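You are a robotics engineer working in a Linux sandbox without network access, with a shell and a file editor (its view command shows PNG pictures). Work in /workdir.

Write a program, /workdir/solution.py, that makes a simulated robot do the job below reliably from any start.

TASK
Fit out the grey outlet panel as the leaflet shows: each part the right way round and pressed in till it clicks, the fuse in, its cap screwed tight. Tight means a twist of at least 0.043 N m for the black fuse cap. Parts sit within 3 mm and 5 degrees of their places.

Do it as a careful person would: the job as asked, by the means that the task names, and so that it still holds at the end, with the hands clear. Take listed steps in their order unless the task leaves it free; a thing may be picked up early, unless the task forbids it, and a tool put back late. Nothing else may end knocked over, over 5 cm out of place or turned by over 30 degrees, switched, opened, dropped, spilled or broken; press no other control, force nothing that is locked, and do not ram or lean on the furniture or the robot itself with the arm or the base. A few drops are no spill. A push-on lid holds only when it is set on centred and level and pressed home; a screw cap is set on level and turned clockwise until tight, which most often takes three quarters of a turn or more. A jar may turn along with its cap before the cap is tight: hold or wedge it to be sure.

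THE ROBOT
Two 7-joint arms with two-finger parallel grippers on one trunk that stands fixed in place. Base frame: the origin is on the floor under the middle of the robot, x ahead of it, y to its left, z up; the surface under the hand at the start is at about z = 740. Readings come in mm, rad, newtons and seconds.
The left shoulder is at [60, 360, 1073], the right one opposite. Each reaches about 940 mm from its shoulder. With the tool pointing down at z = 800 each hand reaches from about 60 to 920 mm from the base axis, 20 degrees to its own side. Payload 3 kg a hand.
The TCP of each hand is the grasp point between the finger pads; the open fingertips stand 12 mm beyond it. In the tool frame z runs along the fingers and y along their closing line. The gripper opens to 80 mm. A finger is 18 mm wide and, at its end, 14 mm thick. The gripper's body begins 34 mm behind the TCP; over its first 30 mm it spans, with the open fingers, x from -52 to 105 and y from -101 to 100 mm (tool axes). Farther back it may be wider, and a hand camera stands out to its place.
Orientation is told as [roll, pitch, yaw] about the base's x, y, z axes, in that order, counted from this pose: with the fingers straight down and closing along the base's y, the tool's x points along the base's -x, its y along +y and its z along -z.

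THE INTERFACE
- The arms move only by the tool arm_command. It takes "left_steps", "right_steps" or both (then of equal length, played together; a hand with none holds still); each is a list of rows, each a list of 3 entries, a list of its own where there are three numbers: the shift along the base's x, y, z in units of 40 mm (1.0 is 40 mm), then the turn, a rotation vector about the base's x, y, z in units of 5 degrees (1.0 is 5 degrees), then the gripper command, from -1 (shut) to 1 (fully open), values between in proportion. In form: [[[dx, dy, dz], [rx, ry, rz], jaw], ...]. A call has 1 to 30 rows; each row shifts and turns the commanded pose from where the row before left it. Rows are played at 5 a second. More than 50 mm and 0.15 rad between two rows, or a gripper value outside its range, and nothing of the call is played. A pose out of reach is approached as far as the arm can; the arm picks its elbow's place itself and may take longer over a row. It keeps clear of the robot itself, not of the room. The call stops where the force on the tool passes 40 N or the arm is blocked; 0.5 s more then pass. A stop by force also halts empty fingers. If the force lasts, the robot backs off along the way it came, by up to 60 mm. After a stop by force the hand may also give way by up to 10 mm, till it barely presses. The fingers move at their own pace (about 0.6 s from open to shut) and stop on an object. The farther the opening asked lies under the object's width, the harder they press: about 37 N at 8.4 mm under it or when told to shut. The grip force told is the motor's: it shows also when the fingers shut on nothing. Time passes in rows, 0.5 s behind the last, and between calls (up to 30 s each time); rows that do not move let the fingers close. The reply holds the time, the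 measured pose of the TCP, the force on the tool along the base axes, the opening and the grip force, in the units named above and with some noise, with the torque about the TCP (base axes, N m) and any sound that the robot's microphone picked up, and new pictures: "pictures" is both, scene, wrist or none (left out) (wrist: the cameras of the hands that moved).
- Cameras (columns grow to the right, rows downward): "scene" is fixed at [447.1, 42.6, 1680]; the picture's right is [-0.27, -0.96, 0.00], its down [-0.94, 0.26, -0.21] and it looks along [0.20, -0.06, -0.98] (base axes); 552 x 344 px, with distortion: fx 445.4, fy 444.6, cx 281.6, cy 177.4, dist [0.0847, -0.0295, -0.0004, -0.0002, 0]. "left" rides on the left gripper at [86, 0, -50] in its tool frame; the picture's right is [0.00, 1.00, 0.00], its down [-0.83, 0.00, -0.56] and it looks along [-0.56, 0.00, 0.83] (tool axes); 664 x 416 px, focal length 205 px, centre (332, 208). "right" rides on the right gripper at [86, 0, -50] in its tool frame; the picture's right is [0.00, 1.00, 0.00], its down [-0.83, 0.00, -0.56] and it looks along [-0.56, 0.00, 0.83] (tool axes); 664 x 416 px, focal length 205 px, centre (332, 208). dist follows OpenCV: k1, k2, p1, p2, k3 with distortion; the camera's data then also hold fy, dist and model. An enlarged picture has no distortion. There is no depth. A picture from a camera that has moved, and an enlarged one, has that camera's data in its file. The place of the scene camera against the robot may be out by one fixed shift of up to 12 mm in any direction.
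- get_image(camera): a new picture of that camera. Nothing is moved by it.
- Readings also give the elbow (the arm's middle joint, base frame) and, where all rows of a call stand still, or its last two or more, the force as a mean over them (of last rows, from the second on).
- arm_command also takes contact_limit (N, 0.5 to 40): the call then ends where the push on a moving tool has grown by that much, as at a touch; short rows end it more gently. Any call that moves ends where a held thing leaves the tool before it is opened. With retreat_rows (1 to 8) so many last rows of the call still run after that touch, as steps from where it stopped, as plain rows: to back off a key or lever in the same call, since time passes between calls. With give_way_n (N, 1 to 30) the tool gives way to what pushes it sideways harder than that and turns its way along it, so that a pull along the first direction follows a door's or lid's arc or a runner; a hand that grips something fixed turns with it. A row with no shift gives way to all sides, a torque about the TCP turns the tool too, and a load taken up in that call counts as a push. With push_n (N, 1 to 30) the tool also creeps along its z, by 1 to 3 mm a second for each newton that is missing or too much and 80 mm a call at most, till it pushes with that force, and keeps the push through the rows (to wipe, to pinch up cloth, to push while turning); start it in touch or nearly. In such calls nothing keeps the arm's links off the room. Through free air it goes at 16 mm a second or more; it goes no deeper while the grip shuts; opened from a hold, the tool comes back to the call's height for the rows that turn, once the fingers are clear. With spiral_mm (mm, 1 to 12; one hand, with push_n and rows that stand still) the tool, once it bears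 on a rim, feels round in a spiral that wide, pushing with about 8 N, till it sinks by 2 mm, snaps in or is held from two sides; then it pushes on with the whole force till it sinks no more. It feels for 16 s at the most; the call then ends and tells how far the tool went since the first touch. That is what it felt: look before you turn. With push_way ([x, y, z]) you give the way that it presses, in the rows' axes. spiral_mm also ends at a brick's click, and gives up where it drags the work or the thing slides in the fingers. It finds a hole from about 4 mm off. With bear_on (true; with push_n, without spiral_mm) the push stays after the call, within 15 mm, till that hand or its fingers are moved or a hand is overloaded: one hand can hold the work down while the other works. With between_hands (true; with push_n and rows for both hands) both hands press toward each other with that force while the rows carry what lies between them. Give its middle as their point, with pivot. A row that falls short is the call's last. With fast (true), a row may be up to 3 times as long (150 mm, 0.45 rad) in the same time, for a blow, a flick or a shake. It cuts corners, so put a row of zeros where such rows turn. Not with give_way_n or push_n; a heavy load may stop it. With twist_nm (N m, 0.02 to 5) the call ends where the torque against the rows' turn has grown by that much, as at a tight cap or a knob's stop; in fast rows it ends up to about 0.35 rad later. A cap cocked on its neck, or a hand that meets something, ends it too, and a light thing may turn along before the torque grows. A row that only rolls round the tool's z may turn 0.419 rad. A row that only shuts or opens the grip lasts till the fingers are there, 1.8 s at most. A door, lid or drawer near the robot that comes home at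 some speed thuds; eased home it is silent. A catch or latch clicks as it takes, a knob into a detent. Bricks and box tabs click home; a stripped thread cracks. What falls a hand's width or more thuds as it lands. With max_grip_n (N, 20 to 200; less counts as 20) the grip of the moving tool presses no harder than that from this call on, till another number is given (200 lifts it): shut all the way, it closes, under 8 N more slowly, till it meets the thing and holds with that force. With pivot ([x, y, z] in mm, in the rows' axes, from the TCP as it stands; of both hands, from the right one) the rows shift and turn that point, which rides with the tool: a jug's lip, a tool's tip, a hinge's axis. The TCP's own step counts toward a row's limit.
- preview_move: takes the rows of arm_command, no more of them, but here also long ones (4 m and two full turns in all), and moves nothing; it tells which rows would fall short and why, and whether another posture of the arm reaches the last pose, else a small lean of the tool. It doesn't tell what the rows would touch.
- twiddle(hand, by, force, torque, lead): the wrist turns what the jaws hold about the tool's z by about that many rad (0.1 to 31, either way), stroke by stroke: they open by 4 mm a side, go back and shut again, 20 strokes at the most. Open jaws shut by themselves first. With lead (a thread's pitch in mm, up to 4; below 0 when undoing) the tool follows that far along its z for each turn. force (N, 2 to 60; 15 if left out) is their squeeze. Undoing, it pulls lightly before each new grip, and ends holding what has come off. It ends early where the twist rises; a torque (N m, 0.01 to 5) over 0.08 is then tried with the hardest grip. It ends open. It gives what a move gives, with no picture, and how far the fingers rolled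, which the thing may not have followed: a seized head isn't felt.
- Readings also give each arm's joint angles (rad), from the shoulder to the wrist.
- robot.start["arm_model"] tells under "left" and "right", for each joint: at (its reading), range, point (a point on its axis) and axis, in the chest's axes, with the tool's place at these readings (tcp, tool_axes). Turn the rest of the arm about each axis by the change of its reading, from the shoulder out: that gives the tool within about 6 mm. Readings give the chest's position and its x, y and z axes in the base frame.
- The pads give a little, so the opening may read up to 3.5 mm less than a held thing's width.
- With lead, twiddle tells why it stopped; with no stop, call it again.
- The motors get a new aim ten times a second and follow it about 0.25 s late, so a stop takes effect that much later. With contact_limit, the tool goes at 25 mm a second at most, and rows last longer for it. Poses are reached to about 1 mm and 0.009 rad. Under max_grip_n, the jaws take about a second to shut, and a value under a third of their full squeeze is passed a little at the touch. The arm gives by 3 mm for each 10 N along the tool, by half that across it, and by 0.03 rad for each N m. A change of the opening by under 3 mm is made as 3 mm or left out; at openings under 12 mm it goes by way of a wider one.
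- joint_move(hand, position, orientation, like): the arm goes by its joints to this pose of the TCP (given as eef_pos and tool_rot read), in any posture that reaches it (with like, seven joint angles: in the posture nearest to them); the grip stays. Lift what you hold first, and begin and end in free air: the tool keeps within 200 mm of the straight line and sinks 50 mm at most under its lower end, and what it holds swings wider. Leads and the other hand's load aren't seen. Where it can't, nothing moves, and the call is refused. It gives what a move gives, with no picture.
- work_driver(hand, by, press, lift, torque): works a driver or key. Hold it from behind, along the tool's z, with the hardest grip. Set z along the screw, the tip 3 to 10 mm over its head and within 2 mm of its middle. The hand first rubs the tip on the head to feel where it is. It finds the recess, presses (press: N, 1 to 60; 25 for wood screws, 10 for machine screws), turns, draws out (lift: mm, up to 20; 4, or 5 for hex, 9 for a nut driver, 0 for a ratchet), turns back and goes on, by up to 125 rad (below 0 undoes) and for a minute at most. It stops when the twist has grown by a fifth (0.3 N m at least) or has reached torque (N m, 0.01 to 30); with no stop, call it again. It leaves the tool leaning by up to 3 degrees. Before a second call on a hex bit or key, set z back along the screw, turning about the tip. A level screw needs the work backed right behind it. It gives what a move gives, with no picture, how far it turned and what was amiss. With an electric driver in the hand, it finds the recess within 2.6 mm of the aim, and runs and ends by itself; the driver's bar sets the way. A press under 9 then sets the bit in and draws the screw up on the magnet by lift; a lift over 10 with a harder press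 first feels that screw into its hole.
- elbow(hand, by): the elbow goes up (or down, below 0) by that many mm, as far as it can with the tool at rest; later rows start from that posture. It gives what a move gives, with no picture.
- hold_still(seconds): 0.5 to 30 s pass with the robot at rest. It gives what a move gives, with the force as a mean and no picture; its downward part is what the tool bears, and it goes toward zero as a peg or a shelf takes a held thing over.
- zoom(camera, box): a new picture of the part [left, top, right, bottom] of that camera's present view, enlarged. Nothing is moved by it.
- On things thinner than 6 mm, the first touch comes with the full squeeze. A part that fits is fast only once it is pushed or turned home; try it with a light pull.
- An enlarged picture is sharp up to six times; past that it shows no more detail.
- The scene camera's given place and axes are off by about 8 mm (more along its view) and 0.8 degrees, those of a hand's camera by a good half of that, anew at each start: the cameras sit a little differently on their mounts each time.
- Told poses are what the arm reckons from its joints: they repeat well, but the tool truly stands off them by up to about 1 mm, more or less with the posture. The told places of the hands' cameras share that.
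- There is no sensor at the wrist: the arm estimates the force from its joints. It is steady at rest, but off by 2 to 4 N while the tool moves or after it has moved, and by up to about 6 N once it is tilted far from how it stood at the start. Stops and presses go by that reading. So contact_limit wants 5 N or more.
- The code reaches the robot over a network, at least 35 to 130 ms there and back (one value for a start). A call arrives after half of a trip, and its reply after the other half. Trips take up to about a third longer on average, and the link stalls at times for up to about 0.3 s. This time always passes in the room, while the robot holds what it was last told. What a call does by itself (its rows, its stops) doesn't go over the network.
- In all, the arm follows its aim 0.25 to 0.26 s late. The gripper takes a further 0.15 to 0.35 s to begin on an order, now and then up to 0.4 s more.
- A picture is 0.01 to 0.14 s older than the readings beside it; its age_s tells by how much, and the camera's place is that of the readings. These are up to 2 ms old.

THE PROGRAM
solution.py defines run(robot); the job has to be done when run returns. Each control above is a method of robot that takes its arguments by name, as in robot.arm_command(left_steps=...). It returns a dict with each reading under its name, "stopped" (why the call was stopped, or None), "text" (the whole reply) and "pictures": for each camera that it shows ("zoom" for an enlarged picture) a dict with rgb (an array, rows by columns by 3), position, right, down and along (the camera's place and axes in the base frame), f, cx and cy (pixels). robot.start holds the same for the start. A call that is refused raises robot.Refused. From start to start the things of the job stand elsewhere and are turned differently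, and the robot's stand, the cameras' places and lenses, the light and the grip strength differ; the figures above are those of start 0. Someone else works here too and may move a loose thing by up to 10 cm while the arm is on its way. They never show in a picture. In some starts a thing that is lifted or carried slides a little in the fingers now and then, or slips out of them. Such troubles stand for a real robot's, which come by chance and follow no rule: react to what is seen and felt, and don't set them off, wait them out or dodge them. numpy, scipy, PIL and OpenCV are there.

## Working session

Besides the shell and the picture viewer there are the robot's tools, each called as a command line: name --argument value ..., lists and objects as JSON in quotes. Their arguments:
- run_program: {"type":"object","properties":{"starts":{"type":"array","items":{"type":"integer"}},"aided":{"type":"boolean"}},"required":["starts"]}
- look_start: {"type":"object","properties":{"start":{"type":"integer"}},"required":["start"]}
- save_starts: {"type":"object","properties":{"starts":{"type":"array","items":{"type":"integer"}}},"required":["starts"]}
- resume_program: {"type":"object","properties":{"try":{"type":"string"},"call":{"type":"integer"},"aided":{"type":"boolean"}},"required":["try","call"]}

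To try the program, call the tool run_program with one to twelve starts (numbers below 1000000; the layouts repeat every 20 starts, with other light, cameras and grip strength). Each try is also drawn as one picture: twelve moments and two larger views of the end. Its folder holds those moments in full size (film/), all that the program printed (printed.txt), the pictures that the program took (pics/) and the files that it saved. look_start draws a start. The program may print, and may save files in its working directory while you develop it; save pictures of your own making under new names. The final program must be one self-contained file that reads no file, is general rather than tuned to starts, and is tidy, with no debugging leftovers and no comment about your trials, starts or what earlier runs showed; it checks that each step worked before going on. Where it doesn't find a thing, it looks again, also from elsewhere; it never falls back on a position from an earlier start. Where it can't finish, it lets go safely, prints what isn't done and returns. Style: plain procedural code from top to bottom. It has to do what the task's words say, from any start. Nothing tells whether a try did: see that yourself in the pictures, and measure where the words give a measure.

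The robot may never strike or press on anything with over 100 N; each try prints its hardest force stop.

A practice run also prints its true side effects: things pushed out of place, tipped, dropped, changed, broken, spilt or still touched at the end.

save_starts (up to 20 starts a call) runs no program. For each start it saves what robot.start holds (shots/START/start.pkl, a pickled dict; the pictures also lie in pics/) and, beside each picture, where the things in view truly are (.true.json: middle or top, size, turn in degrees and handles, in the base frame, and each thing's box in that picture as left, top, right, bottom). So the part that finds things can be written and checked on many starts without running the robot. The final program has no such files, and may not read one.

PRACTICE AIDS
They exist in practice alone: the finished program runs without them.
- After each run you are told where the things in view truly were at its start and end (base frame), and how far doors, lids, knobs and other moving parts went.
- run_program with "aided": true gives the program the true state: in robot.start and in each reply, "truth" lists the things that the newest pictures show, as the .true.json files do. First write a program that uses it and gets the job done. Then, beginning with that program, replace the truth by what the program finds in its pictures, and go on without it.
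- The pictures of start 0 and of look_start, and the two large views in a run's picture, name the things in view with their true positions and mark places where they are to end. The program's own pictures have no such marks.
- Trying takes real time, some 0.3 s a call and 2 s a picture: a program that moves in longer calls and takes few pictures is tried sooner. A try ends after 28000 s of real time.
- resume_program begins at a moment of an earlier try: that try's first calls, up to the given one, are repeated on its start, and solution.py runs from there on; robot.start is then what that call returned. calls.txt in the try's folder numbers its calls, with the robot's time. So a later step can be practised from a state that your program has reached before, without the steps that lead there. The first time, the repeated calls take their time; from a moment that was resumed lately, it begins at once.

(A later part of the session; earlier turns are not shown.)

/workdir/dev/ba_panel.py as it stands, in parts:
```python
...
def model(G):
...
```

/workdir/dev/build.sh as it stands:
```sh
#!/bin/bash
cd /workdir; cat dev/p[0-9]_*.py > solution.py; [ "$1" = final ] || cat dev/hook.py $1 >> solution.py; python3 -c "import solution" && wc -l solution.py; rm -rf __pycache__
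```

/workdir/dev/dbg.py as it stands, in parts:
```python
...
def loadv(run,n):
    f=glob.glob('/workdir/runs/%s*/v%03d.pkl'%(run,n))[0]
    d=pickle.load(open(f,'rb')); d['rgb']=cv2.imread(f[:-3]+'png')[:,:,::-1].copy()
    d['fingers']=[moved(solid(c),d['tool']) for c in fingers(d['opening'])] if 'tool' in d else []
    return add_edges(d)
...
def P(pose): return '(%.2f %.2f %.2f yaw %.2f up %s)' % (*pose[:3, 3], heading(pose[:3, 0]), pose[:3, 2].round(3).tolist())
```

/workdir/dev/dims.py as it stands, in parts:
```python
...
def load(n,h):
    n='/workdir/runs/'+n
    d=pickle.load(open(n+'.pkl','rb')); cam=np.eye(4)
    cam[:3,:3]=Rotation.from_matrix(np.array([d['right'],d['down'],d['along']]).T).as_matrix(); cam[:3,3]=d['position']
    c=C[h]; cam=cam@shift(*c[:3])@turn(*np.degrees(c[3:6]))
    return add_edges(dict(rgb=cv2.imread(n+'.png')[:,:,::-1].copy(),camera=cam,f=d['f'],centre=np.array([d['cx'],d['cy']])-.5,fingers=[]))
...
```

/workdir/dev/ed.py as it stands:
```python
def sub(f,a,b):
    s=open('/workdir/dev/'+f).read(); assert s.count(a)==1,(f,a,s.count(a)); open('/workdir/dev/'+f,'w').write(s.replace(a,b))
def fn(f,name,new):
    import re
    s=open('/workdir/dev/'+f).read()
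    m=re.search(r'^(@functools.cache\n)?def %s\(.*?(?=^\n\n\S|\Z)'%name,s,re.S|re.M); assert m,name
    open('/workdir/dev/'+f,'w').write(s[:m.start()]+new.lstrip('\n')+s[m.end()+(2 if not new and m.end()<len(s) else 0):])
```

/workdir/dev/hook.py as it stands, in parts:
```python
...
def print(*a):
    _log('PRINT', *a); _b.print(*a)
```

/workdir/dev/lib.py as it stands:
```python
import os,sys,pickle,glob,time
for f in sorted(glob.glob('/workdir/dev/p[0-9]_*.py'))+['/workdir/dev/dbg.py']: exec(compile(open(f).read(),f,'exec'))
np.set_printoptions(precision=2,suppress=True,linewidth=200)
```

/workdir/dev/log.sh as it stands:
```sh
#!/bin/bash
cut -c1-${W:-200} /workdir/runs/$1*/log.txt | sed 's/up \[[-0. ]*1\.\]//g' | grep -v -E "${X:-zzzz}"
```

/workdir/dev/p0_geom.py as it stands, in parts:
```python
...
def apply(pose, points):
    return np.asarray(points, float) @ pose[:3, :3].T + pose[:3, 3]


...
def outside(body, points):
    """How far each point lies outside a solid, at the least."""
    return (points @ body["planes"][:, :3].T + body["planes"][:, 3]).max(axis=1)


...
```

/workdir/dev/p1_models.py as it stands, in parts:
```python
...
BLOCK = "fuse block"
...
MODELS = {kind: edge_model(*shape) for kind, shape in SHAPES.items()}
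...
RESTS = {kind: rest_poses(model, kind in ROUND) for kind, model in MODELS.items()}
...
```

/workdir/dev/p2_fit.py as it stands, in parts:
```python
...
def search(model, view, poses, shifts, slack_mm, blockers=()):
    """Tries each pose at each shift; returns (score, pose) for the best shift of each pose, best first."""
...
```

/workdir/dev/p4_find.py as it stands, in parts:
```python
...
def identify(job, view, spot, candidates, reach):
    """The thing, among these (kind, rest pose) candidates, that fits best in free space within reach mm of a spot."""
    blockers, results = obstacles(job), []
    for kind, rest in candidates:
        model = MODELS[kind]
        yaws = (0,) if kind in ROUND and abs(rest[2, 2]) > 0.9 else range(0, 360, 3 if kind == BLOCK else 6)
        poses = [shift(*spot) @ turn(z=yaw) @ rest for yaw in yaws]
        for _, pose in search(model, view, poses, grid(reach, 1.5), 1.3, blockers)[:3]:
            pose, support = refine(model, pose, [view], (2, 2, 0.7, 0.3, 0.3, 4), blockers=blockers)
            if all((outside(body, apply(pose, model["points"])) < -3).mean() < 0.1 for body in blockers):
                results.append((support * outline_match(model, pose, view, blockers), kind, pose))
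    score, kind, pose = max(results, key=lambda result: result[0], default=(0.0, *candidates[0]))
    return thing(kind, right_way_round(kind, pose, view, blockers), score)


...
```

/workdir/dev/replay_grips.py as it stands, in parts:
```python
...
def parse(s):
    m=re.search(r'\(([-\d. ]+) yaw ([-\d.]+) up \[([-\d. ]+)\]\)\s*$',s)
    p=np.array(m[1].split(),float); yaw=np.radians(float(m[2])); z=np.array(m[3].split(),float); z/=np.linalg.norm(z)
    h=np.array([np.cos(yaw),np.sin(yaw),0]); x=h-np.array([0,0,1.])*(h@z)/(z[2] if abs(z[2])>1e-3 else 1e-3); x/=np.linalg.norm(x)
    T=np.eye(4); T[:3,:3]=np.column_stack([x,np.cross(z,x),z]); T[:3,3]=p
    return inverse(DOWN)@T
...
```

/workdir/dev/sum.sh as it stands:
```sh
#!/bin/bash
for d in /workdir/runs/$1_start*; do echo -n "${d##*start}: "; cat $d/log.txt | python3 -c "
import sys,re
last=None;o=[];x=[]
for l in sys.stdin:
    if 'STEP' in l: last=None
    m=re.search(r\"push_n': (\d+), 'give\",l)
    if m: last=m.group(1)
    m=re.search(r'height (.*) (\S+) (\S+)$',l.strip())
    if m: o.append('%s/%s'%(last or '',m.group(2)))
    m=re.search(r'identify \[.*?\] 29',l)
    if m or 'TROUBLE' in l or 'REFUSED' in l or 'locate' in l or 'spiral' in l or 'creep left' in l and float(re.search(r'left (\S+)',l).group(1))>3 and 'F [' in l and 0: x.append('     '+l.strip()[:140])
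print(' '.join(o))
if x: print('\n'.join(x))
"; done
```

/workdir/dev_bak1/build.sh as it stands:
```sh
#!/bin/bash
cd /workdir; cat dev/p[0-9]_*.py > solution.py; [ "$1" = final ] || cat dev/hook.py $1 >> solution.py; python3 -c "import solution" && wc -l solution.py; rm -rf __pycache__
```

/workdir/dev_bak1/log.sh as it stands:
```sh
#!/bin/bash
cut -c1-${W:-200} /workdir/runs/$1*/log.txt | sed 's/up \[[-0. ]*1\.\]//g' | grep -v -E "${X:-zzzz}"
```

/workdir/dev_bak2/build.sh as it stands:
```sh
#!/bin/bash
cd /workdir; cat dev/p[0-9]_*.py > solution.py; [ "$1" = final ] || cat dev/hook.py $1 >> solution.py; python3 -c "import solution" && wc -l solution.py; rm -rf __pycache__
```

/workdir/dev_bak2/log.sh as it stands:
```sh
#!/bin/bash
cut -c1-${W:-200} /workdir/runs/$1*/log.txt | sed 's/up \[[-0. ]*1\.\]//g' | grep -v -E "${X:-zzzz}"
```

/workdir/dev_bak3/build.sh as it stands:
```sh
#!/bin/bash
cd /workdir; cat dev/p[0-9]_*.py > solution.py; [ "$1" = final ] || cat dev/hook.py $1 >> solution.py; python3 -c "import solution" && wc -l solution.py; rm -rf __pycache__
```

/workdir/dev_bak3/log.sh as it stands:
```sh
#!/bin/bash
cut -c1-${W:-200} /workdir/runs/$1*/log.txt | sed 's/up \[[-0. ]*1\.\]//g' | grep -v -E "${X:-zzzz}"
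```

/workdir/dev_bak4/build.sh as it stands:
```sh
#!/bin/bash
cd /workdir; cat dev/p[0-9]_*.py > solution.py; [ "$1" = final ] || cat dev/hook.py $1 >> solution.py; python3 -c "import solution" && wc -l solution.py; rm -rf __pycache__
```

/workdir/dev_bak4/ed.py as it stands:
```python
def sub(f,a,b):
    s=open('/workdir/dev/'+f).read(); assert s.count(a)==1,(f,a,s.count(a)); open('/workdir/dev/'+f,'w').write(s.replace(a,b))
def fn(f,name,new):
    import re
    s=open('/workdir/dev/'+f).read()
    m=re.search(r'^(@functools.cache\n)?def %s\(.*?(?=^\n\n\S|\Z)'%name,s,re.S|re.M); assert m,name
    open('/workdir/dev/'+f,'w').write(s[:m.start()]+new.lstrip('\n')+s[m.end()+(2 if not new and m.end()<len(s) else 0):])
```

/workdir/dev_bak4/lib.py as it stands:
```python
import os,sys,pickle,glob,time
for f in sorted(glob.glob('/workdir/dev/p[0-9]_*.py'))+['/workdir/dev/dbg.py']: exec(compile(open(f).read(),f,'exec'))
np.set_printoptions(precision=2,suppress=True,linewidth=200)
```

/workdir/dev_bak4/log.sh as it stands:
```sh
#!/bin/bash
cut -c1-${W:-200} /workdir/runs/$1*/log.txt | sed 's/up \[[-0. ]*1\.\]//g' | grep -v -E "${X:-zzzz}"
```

View /workdir/view/m.png

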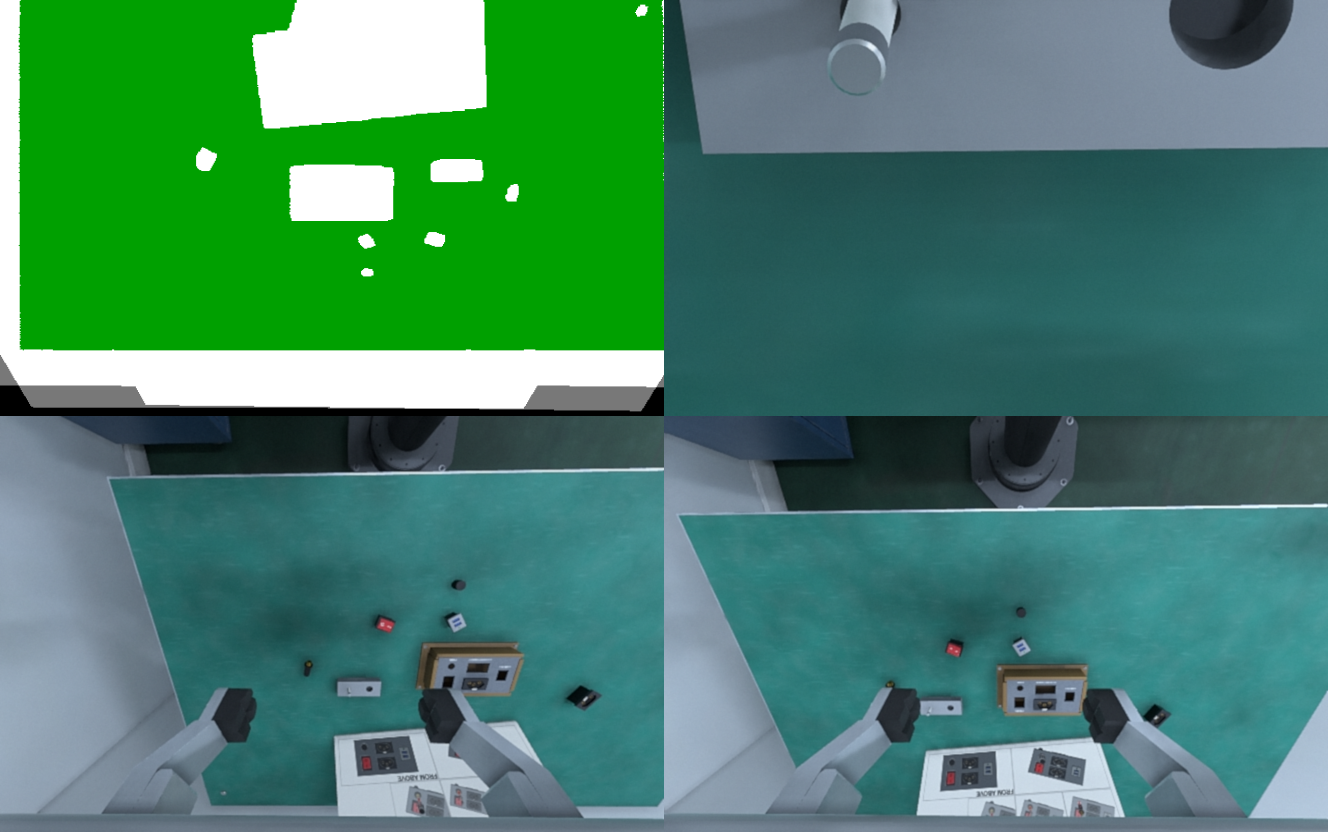

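```bash
cd /workdir && cat > /tmp/e5.py <<'EOF'
exec(open('/workdir/dev/ed.py').read())
sub('p4_find.py','''            if all((outside(body, apply(pose, model["points"])) < -3).mean() < 0.1 for body in blockers):
''','''            core = apply(pose, (model["points"] + model["middle"]) / 2)
            if all((outside(body, core) < 0).mean() < 0.1 for body in blockers):
''')
EOF
python3 /tmp/e5.py; python3 - <<'EOF'
exec(open('/workdir/dev/lib.py').read())
run='050_start58'
j=pickle.load(open(glob.glob('/workdir/runs/%s*/step1.pkl'%run)[0],'rb'))[0]
job=SimpleNamespace(**j)
every = [(kind, rest) for kind in MODELS for rest in RESTS[kind] if kind != BLOCK or rest[2, 2] > 0.9]
r=identify(job,loadv(run,47),(754,-243,739),every,26); print(r['kind'],r['score'],P(r['pose']))
EOF
grep -h "fuse block" runs/0{49,50}_start*/log.txt | grep identify | awk '{print $(NF>0?0:0)}' | cut -c20-90 | sort | uniq | wc -l
```

```text
mains outlet 0.022623321483277063 (753.88 -261.31 758.22 yaw 0.21 up [0.0, 0.0, 1.0])
26
```

```bash
cd /workdir && dev/build.sh final; awk 'length>120' solution.py | head -3; dev/build.sh; sed -i "s/ or 'spiral' in l or 'creep left'.* and 0:/ or 'passed its limit' in l or 'PRINT' in l and 'fitted out' not in l:/; s/ or 'TROUBLE' in l//" dev/sum.sh
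```

```text
1492 solution.py
1585 solution.py
```

run_program --starts '[5010,6011,7012,8013,9014,10015,11016,12017,13018,14019,15000,16001]'

```text
start 5010: the program ran to its end; ended at 611 s after 297 calls; force stops 0; side effects: none; picture: runs/051_start5010/film.png
truly, at the start (base frame, mm): black mains outlet middle [700.0, 90.0, 752.0], turned 101.0 degrees; black mains outlet middle [717.0, 159.0, 752.0], turned -61.0 degrees; grey usb module middle [452.0, 25.0, 752.0], turned 113.0 degrees; red rocker middle [454.0, -109.0, 754.0], turned 122.0 degrees; black fuse socket middle [522.0, -257.0, 749.0], turned -152.0 degrees; black fuse cap middle [428.0, -254.0, 748.0], turned -136.0 degrees; grey outlet panel middle [580.0, -20.0, 775.0], turned -90.0 degrees
truly, at the end (base frame, mm): white cartridge fuse middle [559.0, -68.0, 776.0], turned -47.0 degrees; black mains outlet middle [597.0, -17.0, 768.0], turned -90.0 degrees; black mains outlet middle [563.0, -17.0, 768.0], turned -90.0 degrees; grey usb module middle [580.0, 33.0, 768.0], turned -90.0 degrees; red rocker middle [594.0, -68.0, 771.0], turned -90.0 degrees; black fuse socket middle [559.0, -68.0, 768.0], turned -1.0 degrees; black fuse cap middle [559.0, -68.0, 788.0], turned -134.0 degrees
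The panel is fitted out.

start 6011: the program ran to its end; ended at 600 s after 292 calls; force stops 0; side effects: none; picture: runs/051_start6011/film.png
truly, at the start (base frame, mm): white cartridge fuse middle [675.0, -312.0, 760.0], turned 90.0 degrees; black mains outlet middle [597.0, 130.0, 752.0], turned 171.0 degrees; black mains outlet middle [670.0, 214.0, 752.0], turned -86.0 degrees; grey usb module middle [671.0, 120.0, 752.0], turned -143.0 degrees; red rocker middle [538.0, -56.0, 754.0], turned 65.0 degrees; black fuse socket middle [603.0, -279.0, 749.0], turned -163.0 degrees; black fuse cap middle [561.0, -198.0, 748.0], turned -52.0 degrees; grey outlet panel middle [630.0, -70.0, 775.0], turned -90.0 degrees
truly, at the end (base frame, mm): white cartridge fuse middle [608.0, -119.0, 776.0], turned -43.0 degrees; black mains outlet middle [647.0, -68.0, 768.0], turned -90.0 degrees; black mains outlet middle [613.0, -68.0, 768.0], turned -90.0 degrees; grey usb module middle [630.0, -18.0, 768.0], turned -90.0 degrees; red rocker middle [644.0, -119.0, 771.0], turned -90.0 degrees; black fuse socket middle [609.0, -119.0, 768.0], turned -1.0 degrees; black fuse cap middle [609.0, -119.0, 788.0], turned -65.0 degrees
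The panel is fitted out.

start 7012: the program ran to its end; ended at 610 s after 290 calls; force stops 0; side effects: none; picture: runs/051_start7012/film.png
truly, at the start (base frame, mm): black mains outlet middle [667.0, 162.0, 752.0], turned -90.0 degrees; black mains outlet middle [568.0, 226.0, 752.0], turned -151.0 degrees; grey usb module middle [730.0, 130.0, 752.0], turned 67.0 degrees; red rocker middle [494.0, -94.0, 754.0], turned 22.0 degrees; black fuse socket middle [628.0, 81.0, 749.0], turned 67.0 degrees; black fuse cap middle [546.0, -273.0, 748.0], turned 26.0 degrees; grey outlet panel middle [630.0, -70.0, 775.0], turned -90.0 degrees
truly, at the end (base frame, mm): white cartridge fuse middle [609.0, -120.0, 776.0], turned -10.0 degrees; black mains outlet middle [647.0, -68.0, 768.0], turned -90.0 degrees; black mains outlet middle [613.0, -68.0, 768.0], turned -90.0 degrees; grey usb module middle [630.0, -18.0, 768.0], turned -90.0 degrees; red rocker middle [644.0, -119.0, 771.0], turned -90.0 degrees; black fuse socket middle [609.0, -119.0, 768.0], turned 5.0 degrees; black fuse cap middle [609.0, -119.0, 788.0], turned 59.0 degrees
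The panel is fitted out.

start 8013: the program ran to its end; ended at 637 s after 317 calls; force stops 0; side effects: none; picture: runs/051_start8013/film.png
truly, at the start (base frame, mm): white cartridge fuse middle [675.0, -212.0, 760.0], turned 90.0 degrees; black mains outlet middle [640.0, 186.0, 752.0], turned -49.0 degrees; black mains outlet middle [654.0, 257.0, 752.0], turned -109.0 degrees; grey usb module middle [521.0, 251.0, 752.0], turned -96.0 degrees; red rocker middle [704.0, 16.0, 754.0], turned 176.0 degrees; black fuse socket middle [483.0, -212.0, 749.0], turned 125.0 degrees; black fuse cap middle [555.0, -130.0, 748.0], turned 41.0 degrees; grey outlet panel middle [630.0, 30.0, 775.0], turned -90.0 degrees
truly, at the end (base frame, mm): white cartridge fuse middle [609.0, -19.0, 776.0], turned 95.0 degrees; black mains outlet middle [647.0, 32.0, 768.0], turned -90.0 degrees; black mains outlet middle [613.0, 32.0, 768.0], turned -90.0 degrees; grey usb module middle [630.0, 82.0, 768.0], turned -90.0 degrees; red rocker middle [644.0, -19.0, 771.0], turned -90.0 degrees; black fuse socket middle [609.0, -19.0, 768.0], turned -1.0 degrees; black fuse cap middle [609.0, -19.0, 788.0], turned 44.0 degrees
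The USB module: the USB module is no longer where it was seen
The panel is fitted out.

start 9014: the program ran to its end; ended at 608 s after 292 calls; force stops 0; side effects: none; picture: runs/051_start9014/film.png
truly, at the start (base frame, mm): white cartridge fuse middle [625.0, -262.0, 760.0], turned 90.0 degrees; black mains outlet middle [699.0, 148.0, 752.0], turned -96.0 degrees; black mains outlet middle [582.0, 205.0, 752.0], turned -164.0 degrees; grey usb module middle [665.0, 282.0, 752.0], turned -7.0 degrees; red rocker middle [409.0, -291.0, 754.0], turned 33.0 degrees; black fuse socket middle [720.0, -92.0, 749.0], turned -45.0 degrees; black fuse cap middle [570.0, -251.0, 748.0], turned -93.0 degrees; grey outlet panel middle [580.0, -20.0, 775.0], turned -90.0 degrees
truly, at the end (base frame, mm): white cartridge fuse middle [559.0, -69.0, 776.0], turned -39.0 degrees; black mains outlet middle [597.0, -17.0, 768.0], turned -90.0 degrees; black mains outlet middle [563.0, -17.0, 768.0], turned -90.0 degrees; grey usb module middle [580.0, 33.0, 768.0], turned -90.0 degrees; red rocker middle [594.0, -68.0, 771.0], turned -90.0 degrees; black fuse socket middle [559.0, -68.0, 768.0], turned -5.0 degrees; black fuse cap middle [559.0, -68.0, 788.0], turned -140.0 degrees
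The panel is fitted out.

start 10015: the program ran to its end; ended at 598 s after 291 calls; force stops 0; side effects: none; picture: runs/051_start10015/film.png
truly, at the start (base frame, mm): white cartridge fuse middle [625.0, -212.0, 760.0], turned 90.0 degrees; black mains outlet middle [614.0, 192.0, 752.0], turned -154.0 degrees; black mains outlet middle [730.0, 322.0, 752.0], turned 85.0 degrees; grey usb module middle [667.0, 276.0, 752.0], turned 34.0 degrees; red rocker middle [498.0, -143.0, 754.0], turned 140.0 degrees; black fuse socket middle [447.0, -40.0, 749.0], turned -102.0 degrees; black fuse cap middle [473.0, -96.0, 748.0], turned 12.0 degrees; grey outlet panel middle [580.0, 30.0, 775.0], turned -90.0 degrees; leaflet middle [882.0, 10.0, 873.0], turned -83.0 degrees
truly, at the end (base frame, mm): white cartridge fuse middle [558.0, -19.0, 776.0], turned -60.0 degrees; black mains outlet middle [597.0, 32.0, 768.0], turned -90.0 degrees; black mains outlet middle [563.0, 32.0, 768.0], turned -90.0 degrees; grey usb module middle [580.0, 82.0, 768.0], turned -90.0 degrees; red rocker middle [594.0, -19.0, 771.0], turned -90.0 degrees; black fuse socket middle [559.0, -19.0, 768.0], turned 1.0 degrees; black fuse cap middle [559.0, -19.0, 788.0], turned 0.0 degrees
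The panel is fitted out.

start 11016: the program ran to its end; ended at 633 s after 298 calls; force stops 0; side effects: none; picture: runs/051_start11016/film.png
truly, at the start (base frame, mm): white cartridge fuse middle [675.0, -212.0, 760.0], turned 90.0 degrees; black mains outlet middle [638.0, 240.0, 752.0], turned -22.0 degrees; black mains outlet middle [750.0, 369.0, 752.0], turned 163.0 degrees; grey usb module middle [770.0, 56.0, 752.0], turned 155.0 degrees; red rocker middle [516.0, 112.0, 754.0], turned 15.0 degrees; black fuse socket middle [544.0, 50.0, 749.0], turned 17.0 degrees; black fuse cap middle [501.0, -54.0, 748.0], turned 165.0 degrees; grey outlet panel middle [630.0, 30.0, 775.0], turned -90.0 degrees
truly, at the end (base frame, mm): white cartridge fuse middle [609.0, -19.0, 776.0], turned -14.0 degrees; black mains outlet middle [647.0, 32.0, 768.0], turned -90.0 degrees; black mains outlet middle [613.0, 32.0, 768.0], turned -90.0 degrees; grey usb module middle [630.0, 82.0, 768.0], turned -90.0 degrees; red rocker middle [644.0, -19.0, 771.0], turned -89.0 degrees; black fuse socket middle [609.0, -19.0, 768.0], turned -1.0 degrees; black fuse cap middle [609.0, -19.0, 788.0], turned 170.0 degrees
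The panel is fitted out.

start 12017: the program ran to its end; ended at 620 s after 293 calls; force stops 0; side effects: none; picture: runs/051_start12017/film.png
truly, at the start (base frame, mm): black mains outlet middle [762.0, 150.0, 752.0], turned -74.0 degrees; black mains outlet middle [543.0, 146.0, 752.0], turned 14.0 degrees; grey usb module middle [543.0, 90.0, 752.0], turned 172.0 degrees; red rocker middle [554.0, -313.0, 754.0], turned 139.0 degrees; black fuse socket middle [771.0, 79.0, 749.0], turned 125.0 degrees; black fuse cap middle [617.0, -113.0, 748.0], turned 116.0 degrees; grey outlet panel middle [630.0, 30.0, 775.0], turned -90.0 degrees
truly, at the end (base frame, mm): white cartridge fuse middle [609.0, -19.0, 776.0], turned -69.0 degrees; black mains outlet middle [613.0, 32.0, 768.0], turned -90.0 degrees; black mains outlet middle [647.0, 32.0, 768.0], turned -90.0 degrees; grey usb module middle [630.0, 82.0, 768.0], turned -90.0 degrees; red rocker middle [644.0, -19.0, 771.0], turned -90.0 degrees; black fuse socket middle [609.0, -19.0, 768.0], turned 9.0 degrees; black fuse cap middle [609.0, -19.0, 788.0], turned 71.0 degrees
The panel is fitted out.

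start 13018: the program ran to its end; ended at 596 s after 296 calls; force stops 0; side effects: none; picture: runs/051_start13018/film.png
truly, at the start (base frame, mm): white cartridge fuse middle [725.0, -262.0, 760.0], turned 90.0 degrees; black mains outlet middle [751.0, 124.0, 752.0], turned 3.0 degrees; black mains outlet middle [801.0, 217.0, 752.0], turned 150.0 degrees; grey usb module middle [576.0, -67.0, 752.0], turned 122.0 degrees; red rocker middle [579.0, -197.0, 754.0], turned -19.0 degrees; black fuse socket middle [679.0, -347.0, 749.0], turned -13.0 degrees; black fuse cap middle [510.0, -68.0, 748.0], turned 104.0 degrees; grey outlet panel middle [680.0, -20.0, 775.0], turned -90.0 degrees
truly, at the end (base frame, mm): white cartridge fuse middle [659.0, -69.0, 776.0], turned -15.0 degrees; black mains outlet middle [697.0, -18.0, 768.0], turned -90.0 degrees; black mains outlet middle [663.0, -18.0, 768.0], turned -90.0 degrees; grey usb module middle [680.0, 32.0, 768.0], turned -90.0 degrees; red rocker middle [694.0, -69.0, 771.0], turned -90.0 degrees; black fuse socket middle [659.0, -69.0, 768.0], turned 4.0 degrees; black fuse cap middle [659.0, -69.0, 788.0], turned 106.0 degrees
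The panel is fitted out.

start 14019: the program ran to its end; ended at 637 s after 318 calls; force stops 0; side effects: none; picture: runs/051_start14019/film.png
truly, at the start (base frame, mm): white cartridge fuse middle [675.0, -212.0, 760.0], turned 90.0 degrees; black mains outlet middle [774.0, 311.0, 752.0], turned 175.0 degrees; black mains outlet middle [566.0, 394.0, 752.0], turned 16.0 degrees; grey usb module middle [631.0, 302.0, 752.0], turned 71.0 degrees; red rocker middle [725.0, -265.0, 754.0], turned -58.0 degrees; black fuse socket middle [504.0, -63.0, 749.0], turned 42.0 degrees; black fuse cap middle [561.0, -96.0, 748.0], turned -52.0 degrees; grey outlet panel middle [630.0, 30.0, 775.0], turned -90.0 degrees
truly, at the end (base frame, mm): white cartridge fuse middle [609.0, -19.0, 776.0], turned -44.0 degrees; black mains outlet middle [647.0, 32.0, 768.0], turned -90.0 degrees; black mains outlet middle [613.0, 32.0, 768.0], turned -90.0 degrees; grey usb module middle [630.0, 82.0, 768.0], turned -90.0 degrees; red rocker middle [644.0, -19.0, 771.0], turned -90.0 degrees; black fuse socket middle [609.0, -19.0, 768.0], turned 2.0 degrees; black fuse cap middle [609.0, -19.0, 788.0], turned -63.0 degrees
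The mains outlet: the mains outlet is no longer where it was seen
The panel is fitted out.

start 15000: the program ran to its end; ended at 690 s after 329 calls; force stops 0; side effects: none; picture: runs/051_start15000/film.png
truly, at the start (base frame, mm): white cartridge fuse middle [675.0, -212.0, 760.0], turned 90.0 degrees; black mains outlet middle [746.0, 94.0, 752.0], turned -151.0 degrees; black mains outlet middle [655.0, 258.0, 752.0], turned -176.0 degrees; grey usb module middle [764.0, 216.0, 752.0], turned -34.0 degrees; red rocker middle [760.0, -9.0, 754.0], turned -92.0 degrees; black fuse socket middle [482.0, -7.0, 749.0], turned 156.0 degrees; black fuse cap middle [629.0, -116.0, 748.0], turned 112.0 degrees; grey outlet panel middle [630.0, 30.0, 775.0], turned -90.0 degrees; leaflet middle [914.0, 47.0, 873.0], turned -87.0 degrees
truly, at the end (base frame, mm): white cartridge fuse middle [609.0, -19.0, 776.0], turned -30.0 degrees; black mains outlet middle [647.0, 32.0, 768.0], turned -90.0 degrees; black mains outlet middle [613.0, 32.0, 768.0], turned -90.0 degrees; grey usb module middle [630.0, 82.0, 768.0], turned -90.0 degrees; red rocker middle [644.0, -19.0, 771.0], turned -90.0 degrees; black fuse socket middle [609.0, -19.0, 768.0], turned 23.0 degrees; black fuse cap middle [609.0, -19.0, 788.0], turned 128.0 degrees
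The fuse socket: the left hand was stopped: stopped (left hand): the held thing left the tool; the commanded pose is now the measured one
The panel is fitted out.

start 16001: the program ran to its end; ended at 685 s after 337 calls; force stops 0; side effects: none; picture: runs/051_start16001/film.png
truly, at the start (base frame, mm): white cartridge fuse middle [675.0, -212.0, 760.0], turned 90.0 degrees; black mains outlet middle [619.0, 268.0, 752.0], turned 124.0 degrees; black mains outlet middle [821.0, 327.0, 752.0], turned -16.0 degrees; grey usb module middle [624.0, 164.0, 752.0], turned 162.0 degrees; red rocker middle [537.0, -42.0, 754.0], turned -77.0 degrees; black fuse socket middle [696.0, -246.0, 748.0], turned -46.0 degrees; black fuse cap middle [567.0, -241.0, 748.0], turned 44.0 degrees; grey outlet panel middle [630.0, 30.0, 775.0], turned -90.0 degrees
truly, at the end (base frame, mm): white cartridge fuse middle [608.0, -19.0, 776.0], turned 90.0 degrees; black mains outlet middle [647.0, 32.0, 768.0], turned -90.0 degrees; black mains outlet middle [613.0, 32.0, 768.0], turned -90.0 degrees; grey usb module middle [630.0, 82.0, 768.0], turned -90.0 degrees; red rocker middle [644.0, -19.0, 771.0], turned -90.0 degrees; black fuse socket middle [609.0, -19.0, 768.0], turned -22.0 degrees; black fuse cap middle [609.0, -19.0, 788.0], turned 49.0 degrees
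The mains outlet: the fingers stopped at 0 mm, not on the mains outlet
The panel is fitted out.
```

```bash
cd /workdir && dev/sum.sh 051; W=210 dev/log.sh 051_start15000 | sed -n '/STEP 4/,/STEP 5/p' | cut -c1-190; grep -h "fingers rolled" runs/05[01]_start*/log.txt | python3 -c "
import sys,re
o=[]
for l in sys.stdin:
    o.append(('T' if 'twist' in l else '')+re.search(r'rolled: ([-\d.]+)',l).group(1)[:4])
print(' '.join(o))"
```

```text
10015: 19/-0.16 16/-0.19 22/-0.12 25/-0.31 16/0.0 /-0.54 /-0.12
11016: 22/0.12 19/0.03 22/0.21 22/-0.46 25/-0.15 /-0.03 /-0.16
12017: 22/-0.13 19/0.01 19/0.18 22/-0.16 22/0.01 /0.09 /-0.08
13018: 25/0.06 22/0.15 22/0.35 19/0.18 19/-0.15 /-0.15 /-0.14
14019: 22/-0.21 /None 19/-0.08 19/0.01 19/-0.17 19/-0.05 /-0.12 /-0.23
     [ 291 193.8 v37] PRINT The mains outlet: the mains outlet is no longer where it was seen
15000: 19/-0.18 19/0.04 22/0.05 22/-0.14 /None 19/-0.06 /-0.03 /-0.17
     [ 420 369.1 v59] PRINT The fuse socket: the left hand was stopped: stopped (left hand): the held thing left the tool; the commanded pose is 
16001: /None 19/-0.12 19/-0.18 19/-0.22 22/-0.33 22/-0.14 /-0.11 /-0.1
     [ 239 151.0 v30] PRINT The mains outlet: the fingers stopped at 0 mm, not on the mains outlet
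5010: 25/0.03 19/0.0 25/0.08 22/-0.16 22/-0.18 /0.13 /-0.17
6011: 19/-0.26 22/-0.0 19/-0.09 19/-0.09 25/0.09 /-0.64 /-0.32
     [ 253 118.8 v25] identify [540. -56. 740.] 29 15 0.70 rocker (537.7 -56.2 760.1 yaw 155.3 up [ 0. -0.  1.])
7012: 19/-0.09 12/0.08 22/0.06 22/-0.27 22/0.02 /0.0 /-0.15
8013: 19/-0.09 19/-0.08 /None 22/-0.04 22/-0.57 22/-0.09 /-0.1 /-0.1
     [ 316 234.4 v44] PRINT The USB module: the USB module is no longer where it was seen
9014: 16/-0.12 19/0.02 19/0.06 22/-0.17 19/-0.03 /-0.38 /-0.18
[ 404 344.0 v56] STEP 4 fuse socket call 189
[ 407 349.3 v57] grasp fuse socket left pass (472.9 -4.7 754.0 yaw -23.6 ) open 29 gap 40.2 reach 92
[ 410 353.5 v58] again 0.98 (489.7 -10.2 749.8 yaw -64.6 up [ 0.91 -0.4   0.11]) was (488.4 -11.4 749.4 yaw -65.6 up [ 0.91 -0.4   0.11])
[ 413 360.8 v58] closed (474.2 -3.2 754.5 yaw -23.5 ) open 12.8 F [-1.9 -0.6 -0.4] grip (16.9 0.0 -4.8 yaw -40.7 up [0.99 0.   0.11])
[ 415 362.5 v59] grip 0.96 (17.7 0.0 -5.4 yaw -39.4 up [ 0.99 -0.    0.11])
[ 420 369.1 v59]    reply stopped (left hand): the held thing left the tool; the commanded pose is now the measured one ['heard: thud', 'stopped (left hand): the held thing left the tool; th
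[ 420 369.1 v59] PRINT The fuse socket: the left hand was stopped: stopped (left hand): the held thing left the tool; the commanded pose is now the measured one
[ 428 383.5 v60] panel 0.94 right (628.7 29.3 776.2 yaw 0.1 )
[ 429 383.5 v61] height fuse socket None 0.14
[ 446 411.8 v67] leaflet [[823.0, -168.0, 740.0], [1016.0, -158.0, 1005.0], [1016.0, -158.0, 740.0], [801.0, 252.0, 740.0], [994.0, 262.0, 1005.0], [994.0, 262.0, 740.0]]
[ 455 417.6 v68] identify [466. -21. 740.] 3 9 0.90 fuse socket (468.3 -28.1 749.0 yaw -110.4 up [ 0.4  -0.91  0.1 ])
[ 456 417.6 v68] grasp fuse socket left pass (461.6 -12.6 753.8 yaw -66.5 ) open 29 gap 20.0 reach 134
[ 461 427.0 v69] again 0.98 (469.8 -27.2 748.6 yaw -111.1 up [ 0.41 -0.91  0.1 ]) was (468.3 -28.1 749.0 yaw -110.4 up [ 0.4  -0.91  0.1 ])
[ 464 434.2 v69] closed (463.0 -11.7 753.1 yaw -65.9 ) open 12.5 F [-1.2 -0.7  1.5] grip (16.9 -0.0 -4.5 yaw -45.6 up [ 1.  -0.   0.1])
[ 466 435.9 v70] grip 0.96 (17.9 -0.0 -4.4 yaw -46.0 up [ 1.   -0.    0.09])
[ 473 441.7 v71] grip 0.98 (18.1 -0.0 -4.5 yaw -45.8 up [ 1.   -0.    0.09])
[ 487 455.4 v72] closed (469.1 -27.6 878.6 yaw 90.2 up [-0.   -0.69  0.73]) open 9.0 F [ 3.3 -0.5  0.3] grip (-0.2 0.0 -15.9 yaw 174.2 )
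[ 497 463.5 v73] grip 0.91 (-0.5 -0.3 -16.6 yaw 174.1 up [0.   0.01 1.  ])
[ 505 468.7 v74] grip 0.95 (-0.5 -0.3 -16.6 yaw 174.1 up [0.01 0.   1.  ])
[ 507 468.7 v75] panel 0.95 right (629.0 29.4 775.8 yaw 0.1 )
[ 516 477.6 v75] inserted (608.9 -18.9 795.9 yaw -0.2 up [-0.01 -0.    1.  ]) open 9.0 F [1.4 0.1 1.2] part-seat [0.4  0.17 3.5 ]
[ 521 485.2 v75] creep left 1.6 off [0.01 0.33 1.55] (608.1 -19.0 799.3 yaw -0.1 up [ 0.   -0.01  1.  ]) open 0.0 F [-0.3 -0.3  5.6]
[ 524 487.5 v75] push {'push_n': 12, 'give_way_n': 2} (608.1 -19.1 799.2 yaw -0.2 up [-0.   -0.01  1.  ]) open 0.0 F [-0.3 -0.8 11.4]
[ 527 489.7 v75] push {'push_n': 16, 'give_way_n': 2} (608.2 -18.9 799.1 yaw -0.2 ) open 0.0 F [-1.6 -1.7 16.9]
[ 530 492.0 v75]    reply None ['heard: snap']
[ 530 492.0 v75] push {'push_n': 19, 'give_way_n': 2} (607.7 -19.0 798.3 yaw -0.2 up [-0.01 -0.    1.  ]) open 0.0 F [ 0.5 -0.1 17.8]
[ 534 495.5 v76] panel 0.94 right (628.5 29.6 775.8 yaw 0.0 )
[ 536 495.5 v77] height fuse socket -0.06 0.96
[ 536 495.5 v77] STEP 5 fuse call 271
17.4 T1.13 T0.03 17.4 T1.11 T0.03 17.4 T1.11 T0.05 17.4 T1.11 T0.05 17.4 T1.11 T0.03 17.4 T1.11 T0.03 17.4 T1.13 T0.03 17.4 T1.30 T0.03 17.6 T1.11 T0.03 17.6 T1.11 T0.03 17.6 T1.11 T0.03 17.6 T1.11 T0.05 17.4 T1.13 T0.03 17.4 T1.11 T0.03 17.4 T1.11 T0.03 17.4 T1.11 T0.03 17.4 T1.11 T0.03 17.4 T1.11 T0.03 17.4 T1.11 T0.03 17.6 T1.11 T0.03 17.6 T1.11 T0.03 17.6 T1.13 T0.03 17.4 T1.11 T0.03 17.6 T1.11 T0.03
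```

```bash
cd /workdir && dev/build.sh final && python3 - <<'EOF'
import ast,re,collections
src=open('solution.py').read(); tree=ast.parse(src)
loads=collections.Counter(n.id for n in ast.walk(tree) if isinstance(n,ast.Name) and isinstance(n.ctx,ast.Load))
top=[]
for n in tree.body:
    if isinstance(n,(ast.FunctionDef,ast.ClassDef)): top.append(n.name)
    elif isinstance(n,(ast.Assign,ast.AugAssign)): top+= [m.id for m in ast.walk(n) if isinstance(m,ast.Name) and isinstance(m.ctx,ast.Store)]
    elif isinstance(n,(ast.Import,ast.ImportFrom)): top+=[a.asname or a.name for a in n.names]
print('unused top:',[t for t in top if not loads[t] and t!='_'])
for f in ast.walk(tree):
    if isinstance(f,ast.FunctionDef):
        L={n.id for n in ast.walk(f) if isinstance(n,ast.Name) and isinstance(n.ctx,ast.Load)}
        S={n.id for n in ast.walk(f) if isinstance(n,ast.Name) and isinstance(n.ctx,ast.Store)}|{a.arg for a in f.args.args}
        if S-L-{'_'}: print(f.name,S-L-{'_'})
print([l for l in src.splitlines() if len(l)>120 or l!=l.rstrip()])
print([l for l in src.splitlines() if re.search(r'\bopen\(|pickle|imwrite|truth|start \d|trial|TODO|debug',l)])
print([l.strip() for l in src.splitlines() if l.strip().startswith('#') and '-----' not in l])
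EOF
cp solution.py solution_final_candidate.py; md5sum solution.py
```

```text
1492 solution.py
unused top: ['run']
[]
['        def misses(trial):', '            fitted = nudged(pose, pivot, axes, trial)']
["# A part's frame lies on the face that ends up against the panel, with the panel's axes.", '# Each shape is a list of convex solids and a list of flat marks on them.', '# The half turns after which a part looks the same but for its marks.', "# The panel's frame lies on its top face. Its cut-outs are listed in the leaflet's order.", "# The seats in the panel's frame, in the leaflet's order.", '# Joint angles, the same for both arms, that leave room to move: at rest, and with the tool turned to the other hand.', "# Heights in a part's frame: where the fingertips end when it is held for fitting, and how far", '# the fingers of a hand may reach that holds it from behind to pass it on.', '# How far above its seat a part begins to enter, and where it is let go.', '# The height of the face that is pressed, and the opening for it: the rocker is pressed on its bezel.']
10d081148376d110cea825cd4c11992f  solution.py
```

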